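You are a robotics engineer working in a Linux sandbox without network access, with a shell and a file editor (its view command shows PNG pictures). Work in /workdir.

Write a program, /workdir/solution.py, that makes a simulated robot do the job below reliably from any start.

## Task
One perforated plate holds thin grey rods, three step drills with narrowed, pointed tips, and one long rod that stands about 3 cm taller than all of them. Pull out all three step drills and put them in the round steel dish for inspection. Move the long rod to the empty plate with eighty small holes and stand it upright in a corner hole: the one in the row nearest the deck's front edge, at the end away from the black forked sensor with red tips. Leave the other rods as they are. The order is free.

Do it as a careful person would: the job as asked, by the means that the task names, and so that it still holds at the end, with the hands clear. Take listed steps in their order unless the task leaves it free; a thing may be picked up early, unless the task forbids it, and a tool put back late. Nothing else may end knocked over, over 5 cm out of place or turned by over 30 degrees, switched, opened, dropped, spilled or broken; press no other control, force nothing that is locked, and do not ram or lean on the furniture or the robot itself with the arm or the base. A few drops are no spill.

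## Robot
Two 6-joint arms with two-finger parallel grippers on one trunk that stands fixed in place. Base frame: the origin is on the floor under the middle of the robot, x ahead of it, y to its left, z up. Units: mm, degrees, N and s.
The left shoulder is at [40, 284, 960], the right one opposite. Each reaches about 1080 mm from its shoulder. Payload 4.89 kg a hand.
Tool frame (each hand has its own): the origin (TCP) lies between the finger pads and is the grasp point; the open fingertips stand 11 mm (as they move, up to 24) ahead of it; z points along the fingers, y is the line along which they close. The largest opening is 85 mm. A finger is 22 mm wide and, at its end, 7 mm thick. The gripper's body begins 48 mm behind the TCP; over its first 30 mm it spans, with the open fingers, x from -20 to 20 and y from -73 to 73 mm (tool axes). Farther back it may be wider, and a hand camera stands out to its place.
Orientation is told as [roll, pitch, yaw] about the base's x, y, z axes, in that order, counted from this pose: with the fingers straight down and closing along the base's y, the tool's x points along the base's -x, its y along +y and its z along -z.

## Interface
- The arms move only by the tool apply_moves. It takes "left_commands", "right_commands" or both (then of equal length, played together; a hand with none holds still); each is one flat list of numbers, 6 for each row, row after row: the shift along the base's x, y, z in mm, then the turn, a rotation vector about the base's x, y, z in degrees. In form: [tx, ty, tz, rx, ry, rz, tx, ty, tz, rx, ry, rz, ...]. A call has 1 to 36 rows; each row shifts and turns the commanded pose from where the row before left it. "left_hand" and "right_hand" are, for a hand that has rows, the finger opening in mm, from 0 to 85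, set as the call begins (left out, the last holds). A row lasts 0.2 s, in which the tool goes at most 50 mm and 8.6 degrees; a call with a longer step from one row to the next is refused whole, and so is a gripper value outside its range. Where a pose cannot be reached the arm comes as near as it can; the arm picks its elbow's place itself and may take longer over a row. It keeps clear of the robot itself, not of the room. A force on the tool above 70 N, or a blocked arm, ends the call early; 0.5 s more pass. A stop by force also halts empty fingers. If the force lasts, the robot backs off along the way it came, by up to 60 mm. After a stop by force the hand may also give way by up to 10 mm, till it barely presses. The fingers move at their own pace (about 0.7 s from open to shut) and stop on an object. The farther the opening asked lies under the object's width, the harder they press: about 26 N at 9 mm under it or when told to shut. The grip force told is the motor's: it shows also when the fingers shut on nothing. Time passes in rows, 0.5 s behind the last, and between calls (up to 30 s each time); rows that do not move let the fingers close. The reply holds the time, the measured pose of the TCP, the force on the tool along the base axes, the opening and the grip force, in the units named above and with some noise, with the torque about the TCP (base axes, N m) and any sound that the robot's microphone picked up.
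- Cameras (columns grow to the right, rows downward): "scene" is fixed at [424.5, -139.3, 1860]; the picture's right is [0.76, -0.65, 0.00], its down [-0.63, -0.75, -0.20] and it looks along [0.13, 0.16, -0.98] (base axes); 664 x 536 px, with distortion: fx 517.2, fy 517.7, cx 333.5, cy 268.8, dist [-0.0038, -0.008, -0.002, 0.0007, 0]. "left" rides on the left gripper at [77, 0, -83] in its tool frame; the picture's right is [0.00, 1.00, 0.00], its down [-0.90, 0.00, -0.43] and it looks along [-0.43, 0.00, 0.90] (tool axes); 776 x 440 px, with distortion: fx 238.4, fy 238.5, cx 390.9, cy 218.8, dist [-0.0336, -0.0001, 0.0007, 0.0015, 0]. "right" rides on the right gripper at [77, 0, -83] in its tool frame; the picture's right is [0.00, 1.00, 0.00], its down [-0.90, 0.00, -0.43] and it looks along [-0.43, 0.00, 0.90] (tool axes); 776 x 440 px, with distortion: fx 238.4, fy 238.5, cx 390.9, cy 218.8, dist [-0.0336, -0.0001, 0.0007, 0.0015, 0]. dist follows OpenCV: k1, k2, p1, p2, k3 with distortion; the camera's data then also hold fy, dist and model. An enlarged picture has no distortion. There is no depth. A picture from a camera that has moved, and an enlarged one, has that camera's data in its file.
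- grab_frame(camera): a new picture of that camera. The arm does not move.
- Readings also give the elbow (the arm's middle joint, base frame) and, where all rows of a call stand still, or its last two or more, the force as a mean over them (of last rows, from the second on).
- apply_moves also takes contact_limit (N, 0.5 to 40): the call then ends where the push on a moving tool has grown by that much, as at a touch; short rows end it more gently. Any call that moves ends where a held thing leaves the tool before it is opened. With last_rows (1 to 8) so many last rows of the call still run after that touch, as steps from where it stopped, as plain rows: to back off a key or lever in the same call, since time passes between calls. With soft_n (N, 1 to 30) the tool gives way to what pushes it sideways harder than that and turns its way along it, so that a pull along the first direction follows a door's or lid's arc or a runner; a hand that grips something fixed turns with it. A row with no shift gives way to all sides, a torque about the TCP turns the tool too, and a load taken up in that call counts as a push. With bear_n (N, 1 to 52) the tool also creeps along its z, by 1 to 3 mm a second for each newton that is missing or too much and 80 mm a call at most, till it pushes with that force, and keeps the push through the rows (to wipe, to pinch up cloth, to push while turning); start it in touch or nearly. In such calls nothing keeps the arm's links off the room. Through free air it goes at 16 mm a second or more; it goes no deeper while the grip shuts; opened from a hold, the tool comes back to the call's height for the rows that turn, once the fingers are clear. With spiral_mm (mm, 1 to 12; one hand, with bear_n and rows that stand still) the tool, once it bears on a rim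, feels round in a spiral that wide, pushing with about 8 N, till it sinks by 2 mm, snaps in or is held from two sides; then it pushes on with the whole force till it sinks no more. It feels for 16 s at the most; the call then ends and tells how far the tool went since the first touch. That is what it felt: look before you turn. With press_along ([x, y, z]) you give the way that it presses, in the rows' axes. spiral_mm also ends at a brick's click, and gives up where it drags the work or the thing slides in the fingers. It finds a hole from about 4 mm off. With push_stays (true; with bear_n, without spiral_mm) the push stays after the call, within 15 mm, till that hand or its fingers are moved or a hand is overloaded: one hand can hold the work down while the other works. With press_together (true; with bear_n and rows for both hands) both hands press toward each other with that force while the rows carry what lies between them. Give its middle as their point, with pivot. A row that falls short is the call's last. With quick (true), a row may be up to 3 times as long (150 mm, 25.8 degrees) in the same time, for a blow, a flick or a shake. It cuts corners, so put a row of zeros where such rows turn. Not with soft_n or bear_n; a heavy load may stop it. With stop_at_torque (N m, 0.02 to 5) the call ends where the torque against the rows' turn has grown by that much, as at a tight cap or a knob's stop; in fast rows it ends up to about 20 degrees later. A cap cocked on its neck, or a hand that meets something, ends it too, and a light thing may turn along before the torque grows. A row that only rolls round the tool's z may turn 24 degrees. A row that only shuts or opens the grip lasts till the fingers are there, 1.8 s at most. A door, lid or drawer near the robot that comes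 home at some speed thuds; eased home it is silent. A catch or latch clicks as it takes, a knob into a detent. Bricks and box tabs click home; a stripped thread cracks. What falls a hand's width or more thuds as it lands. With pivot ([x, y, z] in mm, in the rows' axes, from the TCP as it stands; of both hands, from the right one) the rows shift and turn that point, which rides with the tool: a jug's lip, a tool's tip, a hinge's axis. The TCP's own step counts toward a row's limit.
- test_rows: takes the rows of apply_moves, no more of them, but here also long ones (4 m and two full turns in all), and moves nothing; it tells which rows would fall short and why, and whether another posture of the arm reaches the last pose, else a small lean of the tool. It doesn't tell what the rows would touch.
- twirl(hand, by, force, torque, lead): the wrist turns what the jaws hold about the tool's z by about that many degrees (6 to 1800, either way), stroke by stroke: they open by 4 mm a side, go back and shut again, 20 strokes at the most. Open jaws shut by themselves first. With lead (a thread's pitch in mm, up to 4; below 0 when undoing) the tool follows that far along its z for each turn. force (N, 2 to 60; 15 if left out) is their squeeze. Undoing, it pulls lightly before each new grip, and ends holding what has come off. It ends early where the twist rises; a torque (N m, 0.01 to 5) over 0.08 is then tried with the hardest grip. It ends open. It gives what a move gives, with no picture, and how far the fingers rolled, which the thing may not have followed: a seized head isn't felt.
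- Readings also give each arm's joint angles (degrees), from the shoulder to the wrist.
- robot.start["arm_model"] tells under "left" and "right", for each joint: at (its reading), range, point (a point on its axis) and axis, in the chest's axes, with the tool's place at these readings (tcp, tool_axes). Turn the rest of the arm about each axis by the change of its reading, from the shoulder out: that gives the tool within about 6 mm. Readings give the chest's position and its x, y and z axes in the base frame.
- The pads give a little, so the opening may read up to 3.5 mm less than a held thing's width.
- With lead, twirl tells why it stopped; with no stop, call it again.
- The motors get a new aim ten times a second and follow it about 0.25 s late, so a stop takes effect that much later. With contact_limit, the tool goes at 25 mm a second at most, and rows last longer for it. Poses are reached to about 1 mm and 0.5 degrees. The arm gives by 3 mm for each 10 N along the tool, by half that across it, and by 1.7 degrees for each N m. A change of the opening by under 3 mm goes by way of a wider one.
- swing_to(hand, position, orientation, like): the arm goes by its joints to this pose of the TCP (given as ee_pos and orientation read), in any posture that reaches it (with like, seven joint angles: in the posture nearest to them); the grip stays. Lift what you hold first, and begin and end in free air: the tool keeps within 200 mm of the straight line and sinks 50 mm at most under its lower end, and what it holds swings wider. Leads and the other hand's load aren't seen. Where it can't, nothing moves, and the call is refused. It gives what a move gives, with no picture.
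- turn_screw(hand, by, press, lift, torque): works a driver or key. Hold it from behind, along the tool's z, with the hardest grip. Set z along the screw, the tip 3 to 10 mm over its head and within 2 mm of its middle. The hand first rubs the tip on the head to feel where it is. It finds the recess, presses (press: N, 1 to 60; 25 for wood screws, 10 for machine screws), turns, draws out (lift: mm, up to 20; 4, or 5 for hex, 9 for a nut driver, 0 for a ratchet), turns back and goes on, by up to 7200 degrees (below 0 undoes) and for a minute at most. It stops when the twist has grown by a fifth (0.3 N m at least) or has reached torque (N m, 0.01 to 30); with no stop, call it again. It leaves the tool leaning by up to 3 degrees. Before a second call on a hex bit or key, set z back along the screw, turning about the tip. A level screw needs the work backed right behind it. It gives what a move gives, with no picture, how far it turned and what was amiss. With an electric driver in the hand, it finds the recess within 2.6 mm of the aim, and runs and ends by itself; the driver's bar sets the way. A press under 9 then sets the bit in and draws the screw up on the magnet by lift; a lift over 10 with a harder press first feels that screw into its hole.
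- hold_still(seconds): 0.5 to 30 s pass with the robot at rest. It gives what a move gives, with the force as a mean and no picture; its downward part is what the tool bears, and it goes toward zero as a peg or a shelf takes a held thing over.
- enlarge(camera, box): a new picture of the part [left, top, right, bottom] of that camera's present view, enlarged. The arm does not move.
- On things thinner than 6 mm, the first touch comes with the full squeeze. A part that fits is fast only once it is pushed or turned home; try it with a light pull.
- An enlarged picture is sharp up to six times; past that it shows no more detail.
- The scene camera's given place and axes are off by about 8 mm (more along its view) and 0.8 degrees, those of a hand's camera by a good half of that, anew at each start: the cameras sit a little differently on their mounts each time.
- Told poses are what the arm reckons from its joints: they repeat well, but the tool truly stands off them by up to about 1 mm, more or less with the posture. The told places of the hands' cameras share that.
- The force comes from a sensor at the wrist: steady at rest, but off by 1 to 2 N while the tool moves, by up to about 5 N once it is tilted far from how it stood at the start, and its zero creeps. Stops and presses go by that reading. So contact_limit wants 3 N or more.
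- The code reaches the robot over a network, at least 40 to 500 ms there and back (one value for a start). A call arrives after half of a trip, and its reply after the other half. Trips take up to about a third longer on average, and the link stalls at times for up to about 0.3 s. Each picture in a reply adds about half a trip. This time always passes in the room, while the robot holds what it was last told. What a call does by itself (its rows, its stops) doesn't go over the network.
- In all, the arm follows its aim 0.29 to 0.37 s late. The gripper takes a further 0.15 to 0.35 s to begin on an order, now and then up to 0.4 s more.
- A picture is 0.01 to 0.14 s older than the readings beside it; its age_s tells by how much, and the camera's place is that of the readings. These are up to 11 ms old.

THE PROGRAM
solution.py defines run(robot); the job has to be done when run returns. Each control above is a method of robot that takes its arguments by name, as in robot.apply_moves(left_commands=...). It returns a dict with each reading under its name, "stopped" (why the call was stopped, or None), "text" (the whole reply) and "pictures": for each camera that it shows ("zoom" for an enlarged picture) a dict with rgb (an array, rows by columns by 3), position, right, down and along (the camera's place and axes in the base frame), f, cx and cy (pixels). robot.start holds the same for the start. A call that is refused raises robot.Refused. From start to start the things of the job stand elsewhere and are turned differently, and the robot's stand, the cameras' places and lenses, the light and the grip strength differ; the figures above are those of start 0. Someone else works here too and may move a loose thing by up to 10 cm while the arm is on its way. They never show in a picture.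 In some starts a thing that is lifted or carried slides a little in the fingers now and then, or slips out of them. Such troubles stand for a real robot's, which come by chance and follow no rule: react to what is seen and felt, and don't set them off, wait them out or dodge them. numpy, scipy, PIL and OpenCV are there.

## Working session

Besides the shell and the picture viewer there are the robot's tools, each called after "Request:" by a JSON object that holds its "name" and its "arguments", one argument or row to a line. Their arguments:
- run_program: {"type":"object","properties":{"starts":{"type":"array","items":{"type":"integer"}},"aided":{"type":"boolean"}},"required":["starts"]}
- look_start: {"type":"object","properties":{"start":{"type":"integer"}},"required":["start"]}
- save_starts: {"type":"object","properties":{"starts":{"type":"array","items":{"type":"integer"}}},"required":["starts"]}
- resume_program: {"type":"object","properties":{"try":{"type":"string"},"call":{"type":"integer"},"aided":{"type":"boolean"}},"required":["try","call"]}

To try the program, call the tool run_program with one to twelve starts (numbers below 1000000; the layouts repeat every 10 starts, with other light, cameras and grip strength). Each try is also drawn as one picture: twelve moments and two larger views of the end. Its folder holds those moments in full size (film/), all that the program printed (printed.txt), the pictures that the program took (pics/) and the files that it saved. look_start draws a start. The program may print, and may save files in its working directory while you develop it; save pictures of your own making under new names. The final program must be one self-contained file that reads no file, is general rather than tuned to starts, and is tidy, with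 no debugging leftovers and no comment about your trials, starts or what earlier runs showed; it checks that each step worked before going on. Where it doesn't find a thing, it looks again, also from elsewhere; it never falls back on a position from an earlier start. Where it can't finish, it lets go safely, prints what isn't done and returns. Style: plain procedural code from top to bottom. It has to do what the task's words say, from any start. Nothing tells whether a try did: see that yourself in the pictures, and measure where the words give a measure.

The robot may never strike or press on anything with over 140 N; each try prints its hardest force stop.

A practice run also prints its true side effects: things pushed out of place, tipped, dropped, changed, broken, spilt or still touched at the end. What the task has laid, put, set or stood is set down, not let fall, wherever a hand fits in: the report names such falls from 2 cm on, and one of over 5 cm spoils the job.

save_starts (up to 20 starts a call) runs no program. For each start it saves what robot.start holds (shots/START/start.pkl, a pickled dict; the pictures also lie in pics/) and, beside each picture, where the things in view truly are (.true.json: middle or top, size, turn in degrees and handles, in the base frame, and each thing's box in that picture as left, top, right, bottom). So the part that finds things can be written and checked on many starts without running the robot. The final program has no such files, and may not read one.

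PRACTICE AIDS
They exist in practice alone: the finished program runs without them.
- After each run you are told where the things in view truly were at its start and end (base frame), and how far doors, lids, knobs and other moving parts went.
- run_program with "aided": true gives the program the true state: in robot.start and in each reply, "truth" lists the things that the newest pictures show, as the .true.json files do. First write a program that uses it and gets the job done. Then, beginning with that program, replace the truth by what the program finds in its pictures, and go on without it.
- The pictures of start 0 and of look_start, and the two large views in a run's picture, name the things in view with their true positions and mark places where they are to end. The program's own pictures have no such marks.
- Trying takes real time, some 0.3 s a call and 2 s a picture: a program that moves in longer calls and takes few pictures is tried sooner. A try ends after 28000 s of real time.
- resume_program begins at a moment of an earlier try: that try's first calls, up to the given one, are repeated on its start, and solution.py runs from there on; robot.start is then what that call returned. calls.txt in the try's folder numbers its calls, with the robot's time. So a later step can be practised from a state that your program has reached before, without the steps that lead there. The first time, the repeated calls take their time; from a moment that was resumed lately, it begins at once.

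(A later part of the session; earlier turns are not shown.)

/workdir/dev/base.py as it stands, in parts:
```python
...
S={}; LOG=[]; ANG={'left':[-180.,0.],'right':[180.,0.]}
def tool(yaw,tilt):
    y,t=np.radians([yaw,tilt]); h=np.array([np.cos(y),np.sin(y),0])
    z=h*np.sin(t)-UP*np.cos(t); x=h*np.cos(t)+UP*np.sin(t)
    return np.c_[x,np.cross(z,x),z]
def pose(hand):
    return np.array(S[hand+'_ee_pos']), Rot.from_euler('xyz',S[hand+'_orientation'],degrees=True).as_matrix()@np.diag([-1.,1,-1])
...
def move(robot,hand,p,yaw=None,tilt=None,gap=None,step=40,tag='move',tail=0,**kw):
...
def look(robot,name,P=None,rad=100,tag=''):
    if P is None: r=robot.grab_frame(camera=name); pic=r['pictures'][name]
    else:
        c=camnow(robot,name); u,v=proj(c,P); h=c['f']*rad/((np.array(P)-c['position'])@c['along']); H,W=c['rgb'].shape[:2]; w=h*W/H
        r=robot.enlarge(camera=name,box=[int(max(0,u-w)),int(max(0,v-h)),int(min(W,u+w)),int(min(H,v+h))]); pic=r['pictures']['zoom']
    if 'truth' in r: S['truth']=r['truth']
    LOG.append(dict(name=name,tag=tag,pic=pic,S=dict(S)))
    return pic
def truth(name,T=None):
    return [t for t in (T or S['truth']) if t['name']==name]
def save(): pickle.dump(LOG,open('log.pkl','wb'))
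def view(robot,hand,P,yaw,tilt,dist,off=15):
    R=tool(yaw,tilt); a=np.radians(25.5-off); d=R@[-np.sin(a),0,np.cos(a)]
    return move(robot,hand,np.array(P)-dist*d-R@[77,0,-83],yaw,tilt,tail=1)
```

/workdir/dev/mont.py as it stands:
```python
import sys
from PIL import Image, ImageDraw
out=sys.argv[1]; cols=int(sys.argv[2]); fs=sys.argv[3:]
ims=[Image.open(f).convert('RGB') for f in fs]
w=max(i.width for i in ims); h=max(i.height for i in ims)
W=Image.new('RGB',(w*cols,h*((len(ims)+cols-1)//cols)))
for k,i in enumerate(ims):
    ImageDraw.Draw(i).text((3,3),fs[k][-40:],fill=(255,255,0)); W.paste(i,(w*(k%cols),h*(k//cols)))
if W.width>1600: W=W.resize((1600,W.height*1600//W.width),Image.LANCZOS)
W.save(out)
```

```bash
cd /workdir; cat > dev/short.py <<'E'
import sys,re
t=open(sys.argv[1]).read()
t=t.replace('\n    err',' err').replace(' None []','').replace("'name': ",'').replace("'size': [11.0, 11.0, 82.0], ",'').replace("'size': [11.0, 11.0, 118.0], ",'').replace('.0,',',').replace("'foot_top_z'",'z').replace("'centre': ",'').replace("'",'').replace('step drill','dr')
t=re.sub(r' q \[[^\]]*\]','',t); t=re.sub(r'; the commanded pose.*\)\]','',t)
print(t)
E
python3 dev/short.py runs/003_start1/printed.txt | cut -c1-260 | head -72; python3 dev/mont.py /tmp/m.png 3 $(ls runs/003_start1/pics/*.png | tail -n +5 | head -15)
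```

```text
move t 2.3 [449.6, -519.9, 1250.1] [0.1, -0.2, 0.0] F [0.1, 0.2, 0.5] T [-0.03, 0.02, 0.0] gap 85.3 0.0 err [-0.4  0.1  0.1] [ 0.1 -0.2  0. ]
move t 5.4 [703, -43.7, 1062.6] [0.1, 0.2, 0.0] F [0, 0.9, 0.0] T [-0.14, -0.01, 0.0] gap 85.3 0.1 err [-0.6  0.3 -0. ] [ 0.1  0.2 -0. ]
move t 9.2 [694.2, -99.6, 1025.4] [-0.1, 9.8, -70.2] F [0.3, 0.1, 1.6] T [-0.06, 0.02, -0.01] gap 85.3 0.1 err [-0.1  0.2  0.5] [-0.2  0.  -0.2]
move t 16.1 [663.7, -11.7, 1033.4] [-0.1, -0.1, 110.2] F [-0.1, 0.2, 0.0] T [-0.05, -0.03, 0.01] gap 85.3 0.1 err [ 1.7 -0.7  0.3] [ 0.1 -0.1  0.2]
move t 19.5 [626, 89.9, 930.9] [-0.3, 60.2, 109.6] F [-0.8, 0.2, -5.2] T [-0.64, -0.31, 0.18] gap 85.3 0.1 err [ 0.4  0.9 -0.3] [-0.1 -0.2 -0.1]
move t 22.9 [789.1, 41.7, 1010.2] [0.4, 44.8, 140.4] F [0.3, 0.7, -3.3] T [-0.31, -0.23, -0.02] gap 85.3 0.1 err [-0.3 -0.2 -0.9] [-0.1  0.3  0.1]
move t 25.9 [874, 90.3, 1011.7] [-0.3, 45.1, 99.7] F [-1.5, 0.1, -4.7] T [-0.5, -0.25, 0.21] gap 85.3 0.1 err [-0.2 -0.6  0.6] [-0.1 -0.2 -0.1]
move t 28.3 [840.4, 111.8, 941.1] [-0.1, 70.1, 110.0] F [-0.2, 0.2, -5.6] T [-0.72, -0.3, 0.1] gap 85.3 0.1 err [ 0.4 -0.2 -0.1] [-0.1 -0.1  0.1]
move t 31.6 [954.7, -87.6, 1029.7] [0, 59.7, 119.9] F [-0.5, 1.2, -5.1] T [-0.64, -0.37, 0.05] gap 24.4 0.0 err [ 0.2  0.4 -0.3] [ 0.3  0.1 -0.1]
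move t 33.7 [954.5, -87.2, 972.7] [0.3, 60.3, 120.4] F [-0.5, 0.9, -4.7] T [-0.56, -0.35, 0.07] gap 24.4 0.0 err [-0.   0.8  0.7] [-0.3 -0.   0.1]
move t 35.0 [954.4, -88.3, 971.7] [-0.2, 59.9, 119.9] F [-0.2, 0.9, -5.0] T [-0.61, -0.34, 0.04] gap 24.4 0.1 err [-0.1 -0.3 -0.3] [ 0.1 -0.   0.1]
close t 37.4 [954.4, -88.3, 971.8] [-0.3, 59.9, 119.9] F [0.2, 1.1, -5.4] T [-0.67, -0.34, 0.0] gap 10.8 21.7 err [-0.1 -0.3 -0.2] [ 0.2 -0.1  0.2]
pull t 40.2 [954.8, -88.6, 1012.4] [0.3, 60.1, 120.0] F [0.1, 0.6, -7.2] T [-0.66, -0.35, 0.04] gap 10.8 21.9 err [ 0.3 -0.6  0.4] [-0.2  0.1 -0.3]
pull t 42.0 [954.2, -87.8, 1081.6] [0.5, 60, 120.5] F [-0.5, 1, -6.9] T [-0.64, -0.39, 0.07] gap 10.8 21.9 err [-0.3  0.2 -0.4] [-0.1  0.2  0.1]
[{dr, [958, -129, 906.0], yaw: 10, tilt: 0, z: [865, 947.0]}, {dr, [959, -60, 906.0], yaw: -90, tilt: 0, z: [865, 947.0]}, {dr, [958, -77, 906.0], yaw: -40, tilt: 0, z: [865, 947.0]}, {long carbide rod, [957, -94, 1034.0], yaw: -90, tilt: 0, z: [975, 1093.0]}]
move t 45.3 [611.5, -115.7, 1081.5] [-0.3, 60, 109.5] F [0.2, 0.2, -7.1] T [-0.63, -0.22, 0.08] gap 10.8 22.0 err [-0.1 -0.2 -0.5] [ 0.1 -0.1 -0.2]
move t 47.2 [611.3, -115.5, 1004.4] [-0.5, 59.9, 109.5] F [-0.6, 0, -6.9] T [-0.61, -0.27, 0.16] gap 10.8 22.6 err [-0.3 -0.   0.4] [ 0.2 -0.2 -0.1]
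move t 48.5 [611.3, -115.5, 1004.0] [0, 60.3, 110.4] F [-0.8, 0.1, -6.9] T [-0.63, -0.28, 0.18] gap 10.8 21.8 err [-0.3 -0.   0. ] [-0.3 -0.1  0.4]
[{long carbide rod, [613, -122, 956.0], yaw: -100, tilt: 0, z: [897, 1015.0]}]
insert t 51.5 [611.5, -115.1, 997.2] [0.4, 60.3, 110.1] F [-1, 0.4, -5.0] T [-0.73, -0.28, 0.15] gap 10.8 21.8 stopped in row 6 (left hand): the force on the tool changed by as much as was asked err [-0.1  0.4 28.2] [-0.4  0.1 -0.2]
t: 51.5
left_ee_pos: [611.5, -115.1, 997.2]
left_orientation: [0.4, 60.3, 110.1]
left_force: [-1, 0.4, -5.0]
left_torque: [-0.73, -0.28, 0.15]
left_finger_gap: 10.8
left_grip_force: 21.8
left_joint angles: [21.9, 32.6, 0, 102.4, 184.2, 49.5, 151.0]
left_elbow: [270.1, 328, 1318.0]
right_ee_pos: [449.6, -520, 1250.0]
right_orientation: [0, 0, 0.0]
right_force: [0.2, 0.2, 0.0]
right_torque: [-0.03, 0.02, -0.01]
right_finger_gap: 85.3
right_grip_force: 0.1
right_joint angles: [-33.8, -12.9, 0, 85.4, 72.5, 90, -33.8]
right_elbow: [-14.9, -361, 1374.0]
left joints allow a turn about the tools z of: [320, -20.0]
chest position: [-0, 0.1, 960.0]
chest axes: [[1, 0, 0.0], [0, 1, 0.0], [0, 0, 1.0]]
stopped in row 6 (left hand): the force on the tool changed by as much as was asked; the commanded pose now lies on the rows line, as far along as the tool got
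[{long carbide rod, [613, -122, 949.0], yaw: -100, tilt: 0, z: [890, 1008.0]}]
move t 53.3 [611.5, -115.1, 997.3] [-0.1, 59.8, 109.8] F [-0.6, 0.4, -5.2] T [-0.64, -0.27, 0.16] gap 30.0 0.1 err [0.  0.  0.1] [ 0.2  0.  -0.1]
move t 54.6 [611.2, -115.5, 1077.0] [0, 59.7, 110.3] F [-1.1, 0.5, -5.9] T [-0.73, -0.36, 0.19] gap 30.0 0.1 err [-0.3 -0.4 -0.2] [0.3 0.1 0.3]
move t 57.3 [954.7, -43.3, 1029.9] [0.8, 69.6, 107.6] F [-1.2, 0.4, -6.5] T [-0.88, -0.32, 0.24] gap 24.4 0.1 err [ 0.6  0.5 -0.1] [ 0.3  0.4 -0.2]
move t 60.1 [954, -44.5, 920.4] [-0.2, 70.5, 106.8] F [-1.2, 0.5, -5.7] T [-0.78, -0.29, 0.23] gap 24.4 0.1 err [-0.1 -0.7  0.2] [-0.5 -0.2 -0. ]
move t 61.4 [954.3, -43.6, 920.6] [-0.8, 70, 106.2] F [-0.8, 0.3, -6.2] T [-0.83, -0.3, 0.17] gap 24.4 0.0 err [0.2 0.2 0.4] [ 0.1 -0.3 -0. ]
close t 63.8 [954.1, -43.5, 919.6] [0.5, 69.8, 107.4] F [-0.5, 0.1, -5.1] T [-0.85, -0.31, 0.16] gap 10.8 22.1 err [ 0.   0.3 -0.6] [ 0.1  0.2 -0.1]
pull t 66.7 [953.5, -43.7, 960.8] [-0.7, 70, 106.3] F [-1.2, 0.9, -7.3] T [-0.9, -0.31, 0.19] gap 10.8 22.2 err [-0.6  0.1  0.6] [ 0.1 -0.2 -0. ]
pull t 68.4 [953.7, -44.1, 1029.3] [1.4, 70.2, 108.3] F [-0.8, 0.5, -7.4] T [-0.89, -0.31, 0.17] gap 10.8 22.0 err [-0.4 -0.3 -0.9] [-0.3  0.4 -0. ]
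[{dr, [958, -129, 906.0], yaw: 10, tilt: 0, z: [865, 947.0]}, {dr, [958, -60, 1016.0], yaw: -90, tilt: 0, z: [975, 1057.0]}, {dr, [958, -77, 906.0], yaw: -40, tilt: 0, z: [865, 947.0]}, {long carbide rod, [615, -122, 924.0], yaw: -99, tilt: 0, z: [865, 983.0]}
move t 74.0 [420.1, -153.6, 999.5] [0, -20.3, -0.1] F [1.5, 0.8, -1.4] T [-0.11, 0.2, -0.04] gap 10.8 21.5 err [ 1.1  0.4 -0.5] [-0.  -0.3 -0.1]
move t 75.5 [412.6, -153.7, 886.9] [-0.1, -19.8, -0.1] F [0.8, 0.7, -0.9] T [-0.09, 0.13, -0.02] gap 10.8 21.5 err [-0.2  0.3 -0. ] [-0.1  0.2 -0.1]
[{dr, [958, -129, 906.0], yaw: 10, tilt: 0, z: [865, 947.0]}, {dr, [428, -154, 872.0], yaw: 95, tilt: 88, z: [864, 880.0]}, {dr, [958, -77, 906.0], yaw: -40, tilt: 0, z: [865, 947.0]}]
lay t 80.4 [412.8, -154.2, 829.5] [-0.1, -20.2, -0.1] F [1.6, 1.2, 0.2] T [-0.15, 0.16, -0.04] gap 10.8 22.5 stopped in row 17 (left hand): the force on the tool changed by as much as was asked err [-0.  -0.2 12.6] [-0.1 -0.2 -0.1]
[{dr, [958, -129, 906.0], yaw: 10, tilt: 0, z: [865, 947.0]}, {dr, [428, -155, 817.0], yaw: 62, tilt: 103, z: [800, 834.0]}, {dr, [958, -77, 906.0], yaw: -40, tilt: 0, z: [865, 947.0]}]
move t 82.8 [412.8, -154.2, 829.6] [0, -19.7, -0.1] F [1, 0.8, -0.3] T [-0.1, 0.11, -0.02] gap 22.0 0.1 err [0.  0.  0.1] [ 0.   0.3 -0.1]
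move t 84.8 [412.7, -154.4, 999.3] [-0.1, -20.1, -0.1] F [1.3, 0.7, -0.9] T [-0.1, 0.11, -0.03] gap 22.0 0.0 err [-0.1 -0.2 -0.2] [-0.1 -0.1 -0.1]
[{dr, [958, -129, 906.0], yaw: 10, tilt: 0, z: [865, 947.0]}, {dr, [426, -155, 814.0], yaw: 69, tilt: 99, z: [800, 828.0]}, {dr, [958, -77, 906.0], yaw: -40, tilt: 0, z: [865, 947.0]}]
move t 88.6 [600, 200.2, 1080.5] [0.4, 30.2, 60.4] F [-2.7, -0.5, -2.3] T [-0.12, -0.23, 0.19] gap 22.0 0.0 err [0.  0.2 0.5] [-0.   0.4  0.2]
move t 91.9 [952.6, -61.5, 1030.0] [-1, 69.4, 105.9] F [-1.3, 0.8, -5.7] T [-0.82, -0.28, 0.2] gap 23.9 0.0 err [-0.5 -0.7  0. ] [ 0.7 -0.2 -0.2]
move t 94.7 [953.5, -60.9, 920.0] [0.5, 70.4, 107.3] F [-1.2, 0.7, -5.8] T [-0.81, -0.31, 0.22] gap 23.9 0.1 err [ 0.4 -0.1 -0.2] [-0.4  0.  -0.2]
move t 96.0 [953.4, -60.9, 920.0] [-0.2, 69.9, 107.2] F [-0.8, 1.4, -5.5] T [-0.8, -0.26, 0.13] gap 23.9 0.0 err [ 0.3 -0.1 -0.2] [ 0.1 -0.   0.4]
close t 98.7 [953.3, -60.7, 919.7] [0.5, 70.2, 107.4] F [-0.8, 0.5, -6.1] T [-0.82, -0.32, 0.23] gap 10.8 21.5 err [ 0.2  0.1 -0.5] [-0.2  0.1 -0.1]
pull t 101.5 [953.2, -61, 960.8] [0, 69.7, 107.0] F [-0.5, 0.6, -7.1] T [-0.84, -0.29, 0.14] gap 10.8 22.1 err [ 0.1 -0.2  0.6] [ 0.3  0.1 -0. ]
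pull t 103.2 [953.3, -61.1, 1029.7] [0.6, 70.1, 107.6] F [-1.3, 0.8, -7.2] T [-0.87, -0.31, 0.23] gap 10.8 22.2 err [ 0.2 -0.3 -0.5] [-0.2  0.2  0. ]
[{dr, [958, -129, 906.0], yaw: 10, tilt: 0, z: [865, 947.0]}, {dr, [426, -155, 814.0], yaw: 69, tilt: 99, z: [800, 828.0]}, {dr, [958, -77, 1014.0], yaw: -40, tilt: 1, z: [973, 1056.0]}, {long carbide rod, [615, -122, 924.0], yaw: -99, tilt: 0, z: [865, 983.0]
move t 108.6 [419.3, -152.9, 999.6] [-0.1, -19.8, -0.2] F [1.1, 0.7, -1.5] T [-0.1, 0.12, -0.03] gap 10.8 21.7 err [ 0.3  1.1 -0.4] [-0.1  0.2 -0.2]
move t 110.2 [411.7, -153.6, 887.8] [0, -20.2, -0.2] F [1.1, 1.1, -0.9] T [-0.17, 0.18, -0.02] gap 10.8 22.3 err [-1.1  0.4  0.9] [-0.  -0.2 -0.2]
[{dr, [958, -129, 906.0], yaw: 10, tilt: 0, z: [865, 947.0]}, {dr, [426, -155, 814.0], yaw: 69, tilt: 99, z: [800, 828.0]}, {dr, [431, -154, 873.0], yaw: -91, tilt: 89, z: [865, 881.0]}]
lay t 114.5 [414.2, -154.7, 838.2] [0.1, -20.1, 0.4] F [0.9, 1.1, -0.4] T [-0.12, 0.14, -0.02] gap 10.8 21.7 stopped in row 15 (left hand): the force on the tool changed by as much as was asked err [ 1.4 -0.7 21.3] [ 0.1 -0.1  0.4]
[{dr, [958, -129, 906.0], yaw: 10, tilt: 0, z: [865, 947.0]}, {dr, [430, -155, 814.0], yaw: 70, tilt: 99, z: [800, 827.0]}, {dr, [432, -154, 825.0], yaw: -80, tilt: 98, z: [812, 839.0]}]
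```

View /tmp/m.png

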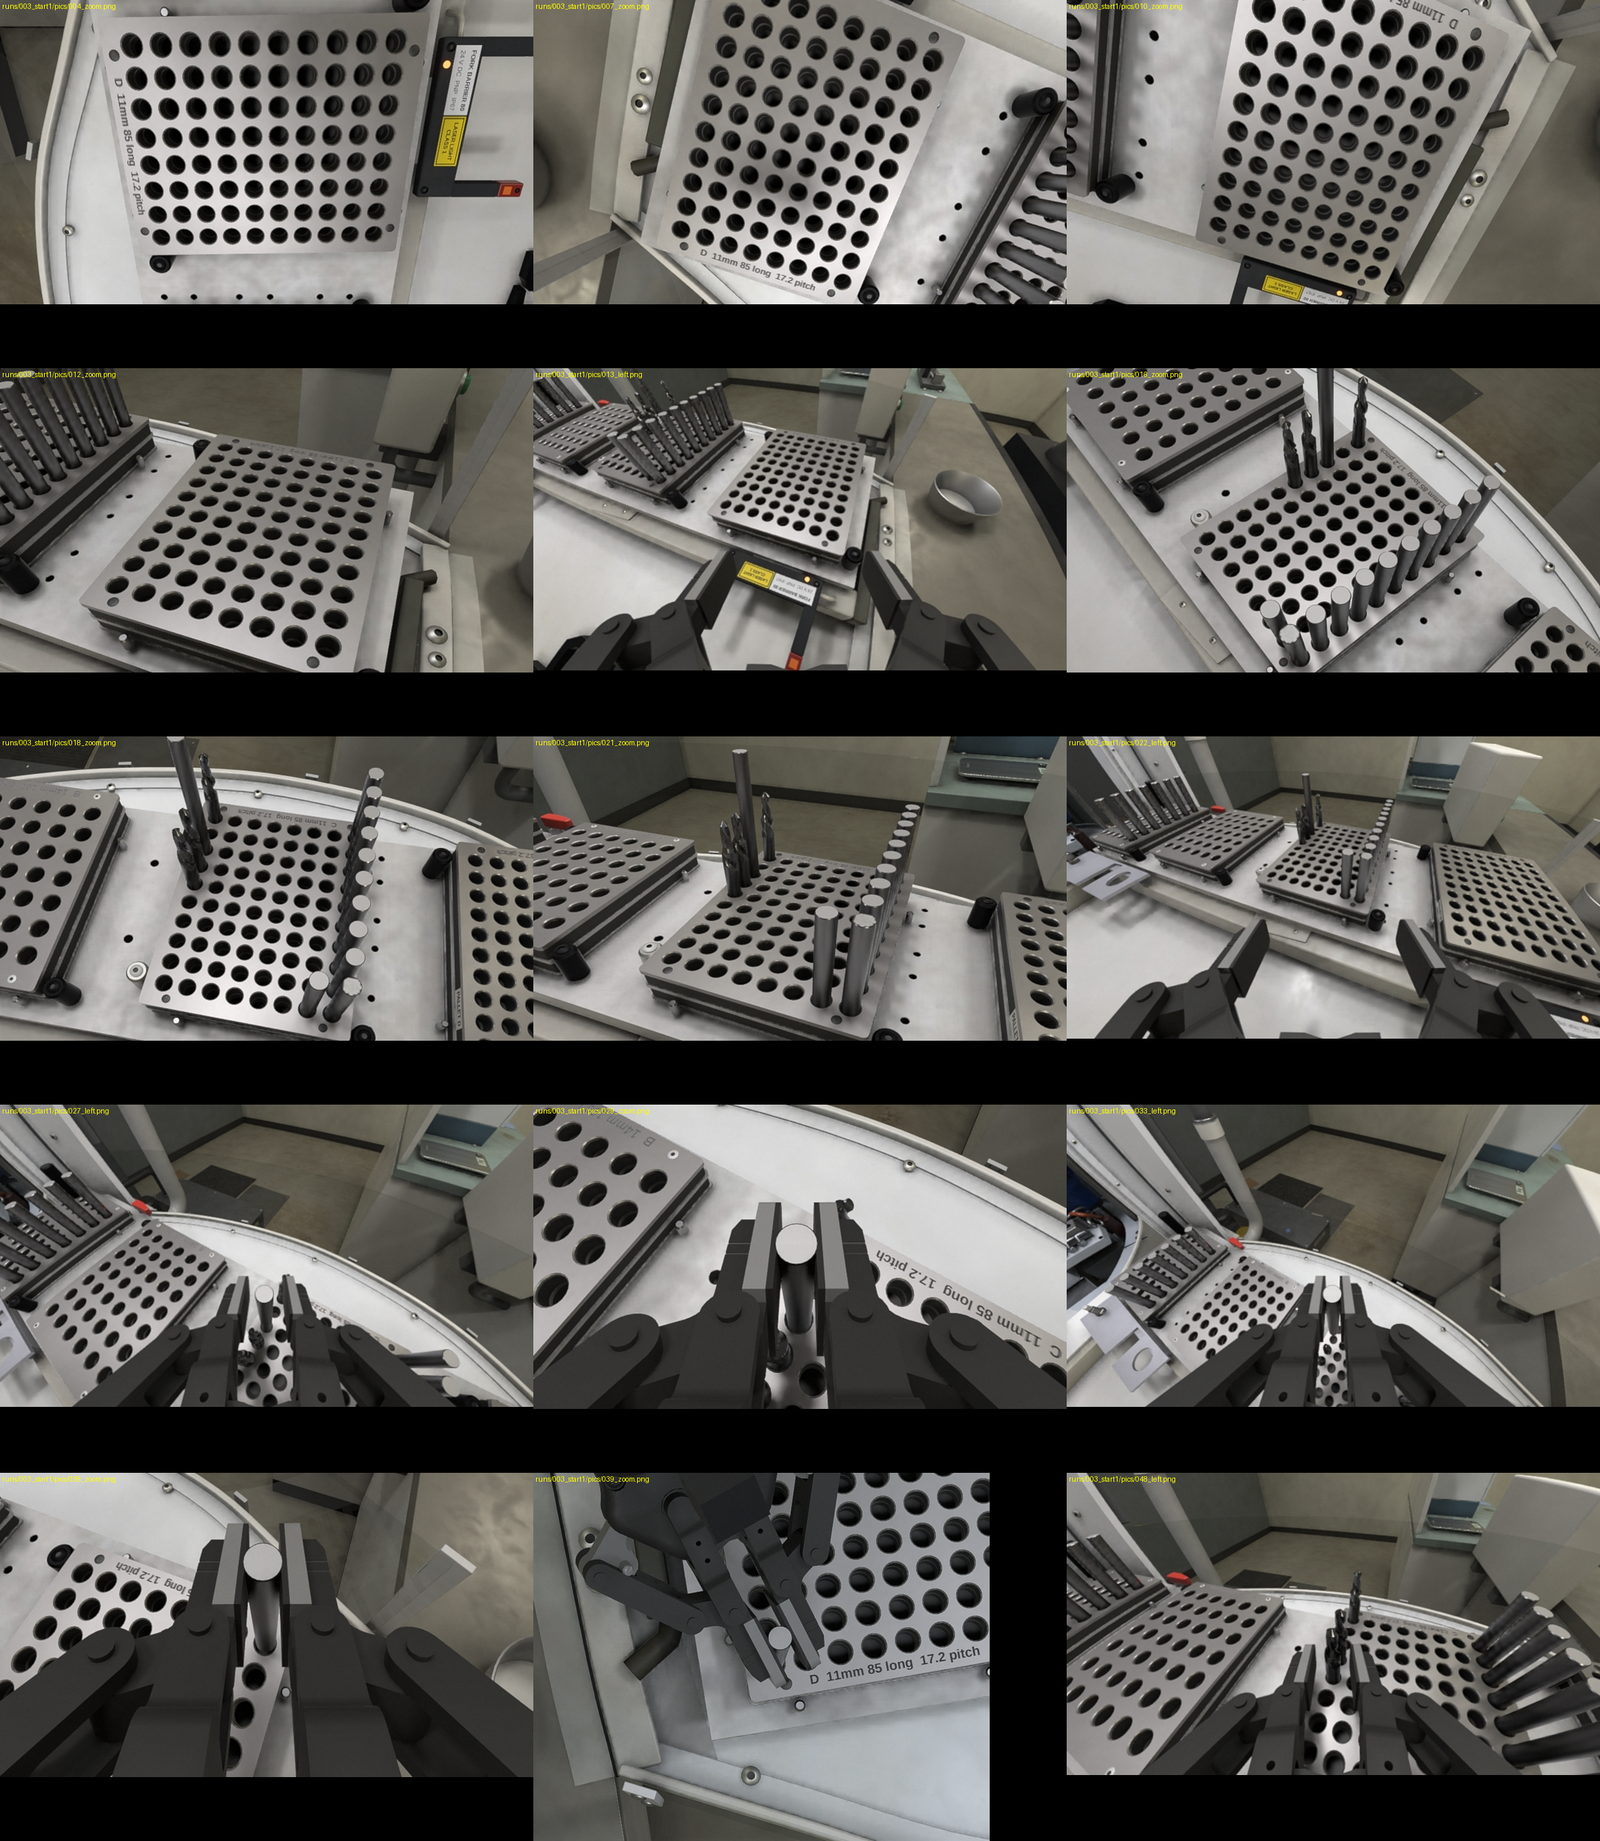

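```bash
cd /workdir; python3 dev/short.py runs/003_start1/printed.txt | cut -c1-330 | sed -n 76,88p; python3 dev/mont.py /tmp/m.png 3 $(ls runs/003_start1/pics/*.png | tail -n +20 | sed -n '1,5p;7p;11p;13,17p')
```

```text
move t 122.8 [601.3, 200.2, 1081.1] [-0.3, 30, 59.9] F [-2, -0.4, -2.9] T [-0.15, -0.15, 0.14] gap 22.0 0.1 err [1.3 0.2 1.1] [-0.1 -0.2  0.1]
move t 126.2 [950.7, -115.1, 1030.3] [1.1, 64.9, 115.5] F [0.4, 0.3, -5.2] T [-0.67, -0.28, 0.01] gap 23.9 0.0 err [-0.4 -0.9  0.3] [-0.1  0.5 -0.5]
move t 128.9 [952.5, -114.4, 920.5] [-0.8, 65, 114.5] F [-0.2, 0.5, -5.4] T [-0.68, -0.33, 0.09] gap 23.9 0.0 err [ 1.4 -0.2 -1.1] [ 0.1 -0.3  0.2]
move t 130.3 [950.4, -114, 921.4] [0.9, 65.2, 116.0] F [-0.5, 0.7, -5.6] T [-0.71, -0.35, 0.1] gap 23.9 0.1 err [-0.7  0.2 -0.2] [-0.3  0.3  0.2]
close t 132.7 [951.5, -114.1, 921.8] [0.1, 64.8, 115.3] F [-0.4, 1.2, -5.6] T [-0.78, -0.39, 0.11] gap 10.8 21.6 err [0.4 0.1 0.2] [0.2 0.1 0.2]
pull t 135.6 [950.4, -114.2, 961.3] [-0.8, 65, 114.0] F [-0.6, 0.5, -6.9] T [-0.76, -0.36, 0.11] gap 7.1 21.8 err [-0.7  0.  -0.3] [ 0.1 -0.3 -0.3]
pull t 137.3 [951, -114.1, 1032.2] [0.5, 65.1, 115.5] F [-0.9, 0.8, -6.6] T [-0.74, -0.38, 0.14] gap 7.1 21.3 err [-0.1  0.1  0.6] [-0.2  0.1  0. ]
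[{dr, [957, -129, 989.0], yaw: 14, tilt: 0, z: [948, 1030.0]}, {dr, [430, -155, 814.0], yaw: 69, tilt: 99, z: [800, 828.0]}, {dr, [428, -145, 819.0], yaw: -86, tilt: 89, z: [812, 826.0]}, {long carbide rod, [615, -122, 924.0], yaw: -99, tilt: 0, z: [865, 983.0]}]
move t 142.9 [420, -153.5, 1000.5] [0.2, -19.9, 0.0] F [1.4, 0.5, -1.4] T [-0.06, 0.21, -0.01] gap 7.1 21.8 err [1.  0.5 0.5] [0.2 0.1 0.1]
move t 144.5 [412.7, -153.9, 886.7] [-0.4, -20.1, -0.2] F [0.8, 0.8, -1.3] T [-0.1, 0.12, -0.02] gap 7.1 22.1 err [-0.1  0.1 -0.2] [-0.4 -0.1 -0.3]
[{dr, [456, -154, 859.0], yaw: -94, tilt: 72, z: [840, 878.0]}, {dr, [430, -155, 814.0], yaw: 69, tilt: 99, z: [800, 828.0]}, {dr, [428, -145, 819.0], yaw: -86, tilt: 89, z: [812, 826.0]}]
lay t 148.2 [412.5, -154.4, 849.7] [0.2, -20.1, 0.1] F [0.7, 1.1, 0.7] T [-0.14, 0.06, -0.04] gap 7.1 21.9 stopped in row 12 (left hand): the force on the tool changed by as much as was asked err [-0.3 -0.4 32.8] [ 0.2 -0.1  0.2]
[{dr, [456, -154, 841.0], yaw: -85, tilt: 104, z: [824, 858.0]}, {dr, [430, -155, 814.0], yaw: 69, tilt: 99, z: [800, 828.0]}, {dr, [429, -145, 819.0], yaw: -86, tilt: 90, z: [812, 825.0]}]
```

View /tmp/m.png

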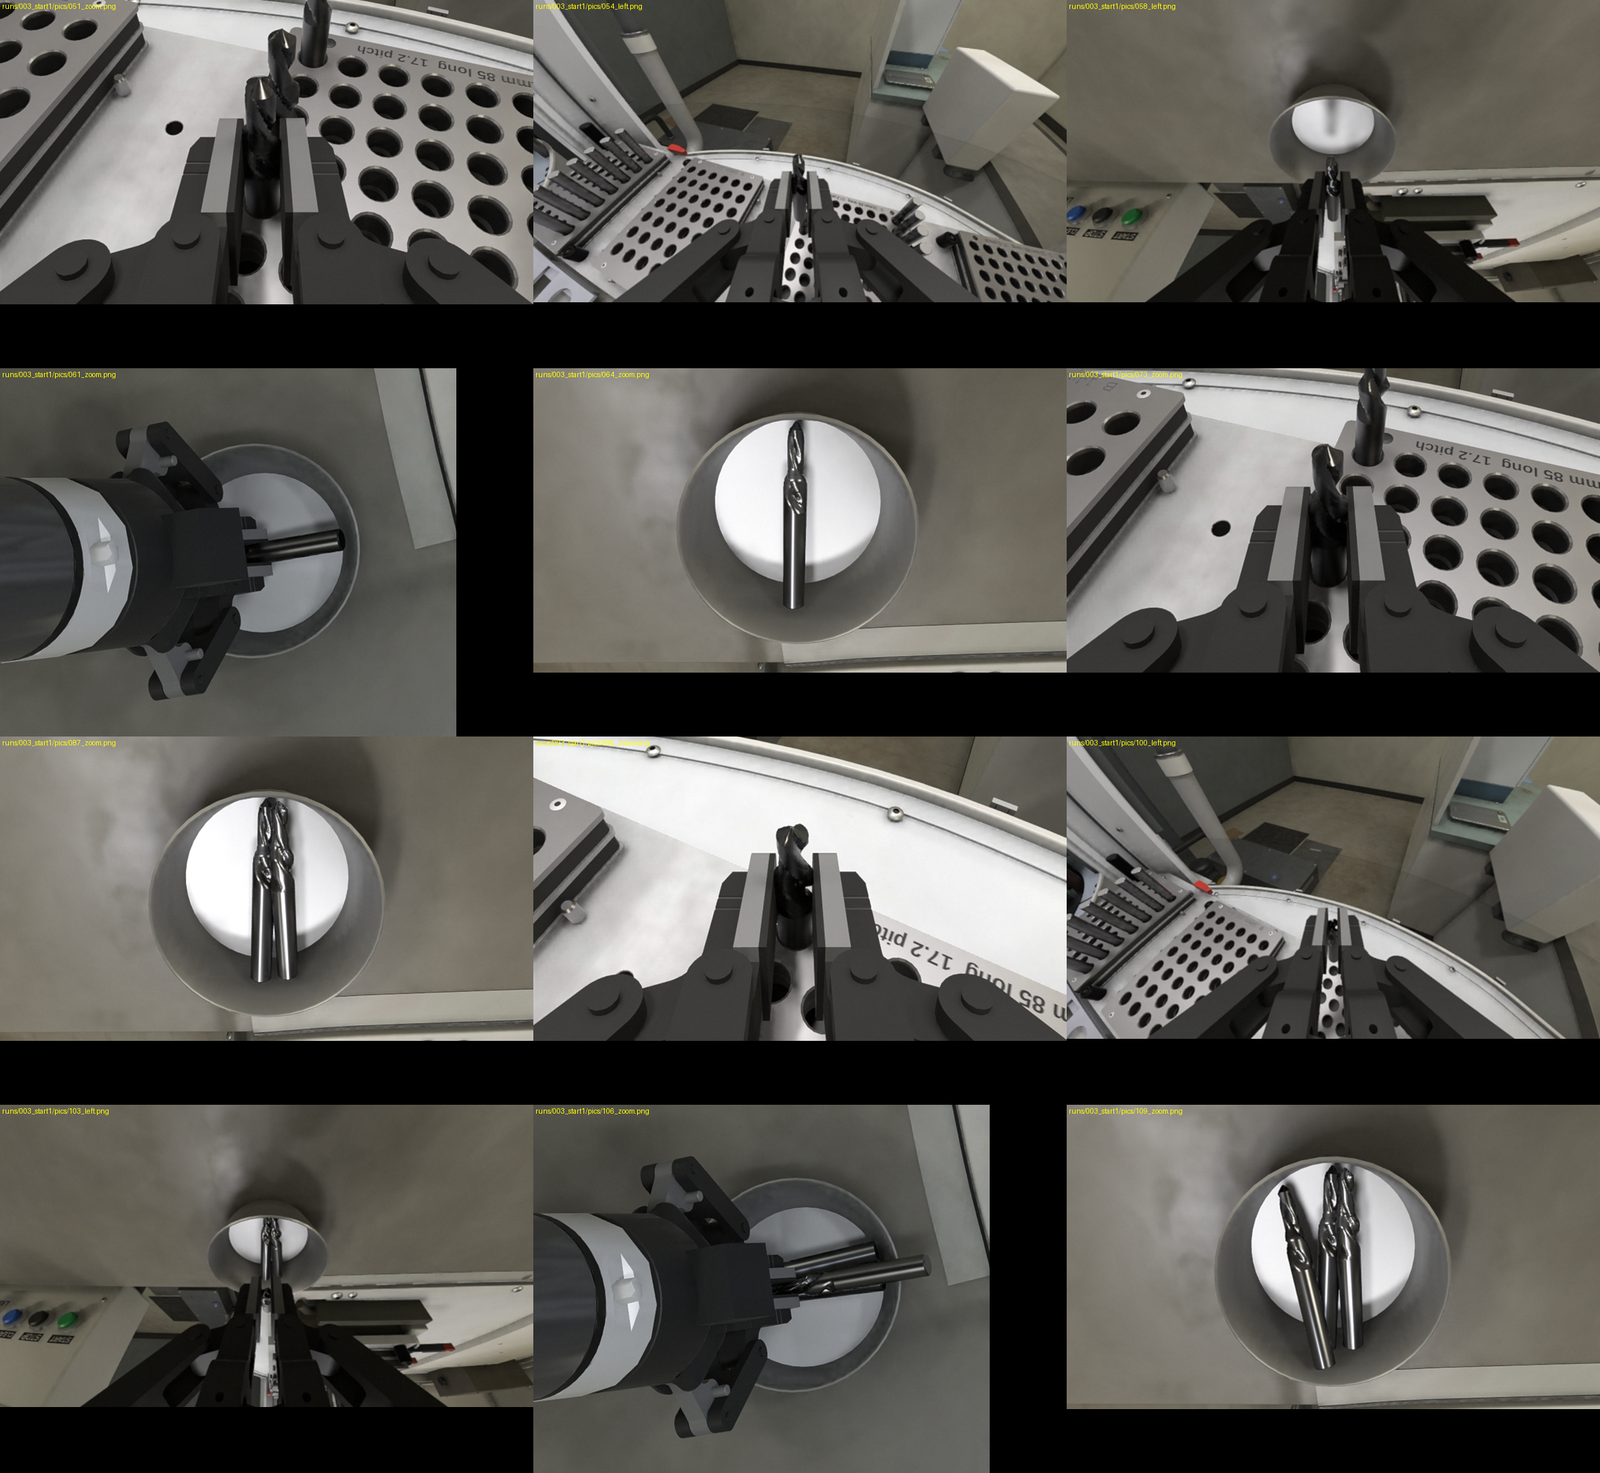

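```bash
cd /workdir; cat > dev/e2.py <<'E'
import builtins
_f=open('log.txt','w')
def print(*a): builtins.print(*a,file=_f,flush=True)
_note=note
def note(r,tag,hand='left'):
    _note(r,tag,hand)
    p,R=pose('left')
    T=[t for t in S['truth'] if t['name'] in('step drill','long carbide rod')]
    if T:
        t=min(T,key=lambda t:np.linalg.norm(p-t['centre']))
        print('    err near',t['name'][:4],R.T@(t['centre']-p),'tilt',t['tilt'],'dish',[t['centre'] for t in truth('weighing dish')])
    return r
def run(robot):
    try: job(robot)
    finally: save()
def job(robot):
    S.update({k:v for k,v in robot.start.items() if k!='pictures'})
    T=robot.start['truth']
    rod=np.array(truth('long carbide rod',T)[0]['centre']); dish=np.array(truth('weighing dish',T)[0]['centre'])
    drills=sorted([np.array(t['centre']) for t in truth('step drill',T)],key=lambda p:-p[1])
    hole=np.array(truth('plate D row 1 hole 10',T)[0]['top'])
    D=np.array(truth('eighty-hole perforated plate',T)[0]['centre']); D[2]=890; C=D+[225,-6,0]
    move(robot,'right',[380,-520,1150],250,-45)
    move(robot,'left',[700,230,1200]); look(robot,'left',tag='survey');look(robot,'scene',tag='survey')
    for yaw,tilt,dist in [(-200,0,240),(-110,20,240),(-60,55,240)]:
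        view(robot,'left',D,yaw,tilt,dist,5); look(robot,'left',D,115,'D')
    for yaw,tilt,dist,o in [(-80,45,250,0),(-35,45,250,0),(-45,25,260,-10)]:
        view(robot,'left',C+[o,0,20],yaw,tilt,dist,5); look(robot,'left',C+[0,0,20],130,'C')
    def grip(P,z,yaw,tilt,zg):
        R=tool(yaw,tilt); g=np.array([P[0],P[1],z])-R[:,2]*zg
        move(robot,'left',[g[0],g[1],1030],yaw,tilt,gap=24)
        move(robot,'left',g,step=15,tail=1)
        for k in range(3):
            move(robot,'left',g,gap=0,tail=4,tag='close')
            r=move(robot,'left',g+[0,0,36],step=6,tag='pull')
            if S['left_finger_gap']>9: break
            move(robot,'left',g,step=5,tag='back',contact_limit=6)
            move(robot,'left',pose('left')[0],gap=24,tail=3)
            move(robot,'left',g,step=5,tag='back',contact_limit=6)
        move(robot,'left',g+[0,0,105],step=20,tag='pull')
    def lost():
        if S['left_finger_gap']<5:
            builtins.print('LOST'); look(robot,'left',tag='lost'); look(robot,'scene',tag='lost'); look(robot,'right',tag='lost')
            move(robot,'left',[650,200,1080],-120,30)
            return True
    for k,d in enumerate([drills[0],drills[1],rod,drills[2]]):
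        if k==2:
            grip(rod,935,-65,62,10)
            R=tool(-65,62); g=np.array([hole[0],hole[1],935])-R[:,2]*10
            move(robot,'left',g+[0,0,105])
            if lost(): continue
            move(robot,'left',g+[0,0,50],step=20,tail=1)
            look(robot,'left',hole+[0,0,100],70,tag='hover'); look(robot,'right',hole+[0,0,80],110,tag='hover')
            r=move(robot,'left',g+[2,0,-3],step=3,contact_limit=4,tag='insert')
            if pose('left')[0][2]>g[2]+5:
                r=note(robot.apply_moves(left_commands=[0]*6*5,bear_n=6,spiral_mm=5,press_along=[0,0,-1]),'spiral'); print(r['text'][-400:])
            p=pose('left')[0]
            move(robot,'left',p,gap=30,tail=3)
            move(robot,'left',p+[0,0,100])
            look(robot,'left',hole+[0,0,70],70,tag='stood')
            continue
        grip(d,914,-73 if k<2 else -65,70 if k<2 else 65,18)
        if lost(): continue
        move(robot,'left',[700,D[1]+220,1000],-130,40)
        if lost(): continue
        p,R=pose('left'); look(robot,'left',p+R[:,2]*18,45,tag='held')
        move(robot,'left',[dish[0],dish[1],1000],-180,-20)
        if lost(): continue
        dish=np.array(truth('weighing dish')[0]['centre'])
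        R=tool(-180,-20); g=np.array([dish[0]-6,dish[1]+[0,14,0,-14][k],800])-R[:,2]*18
        move(robot,'left',g+[0,0,80])
        look(robot,'left',dish,90,tag='dish')
        dish=np.array(truth('weighing dish')[0]['centre'])
        g=np.array([dish[0]-6,dish[1]+[0,14,0,-14][k],800])-R[:,2]*18
        move(robot,'left',g+[0,0,65])
        if lost(): continue
        r=move(robot,'left',g,step=4,contact_limit=4,tag='lay')
        p=pose('left')[0]
        move(robot,'left',p,gap=20,tail=3)
        move(robot,'left',p+[0,0,170])
        if k==3: look(robot,'left',dish,70,tag='dishend')
        else: move(robot,'left',[650,150,1080],-120,30)
E
cat dev/base.py dev/e2.py > solution.py
```

```text
(no output)
```

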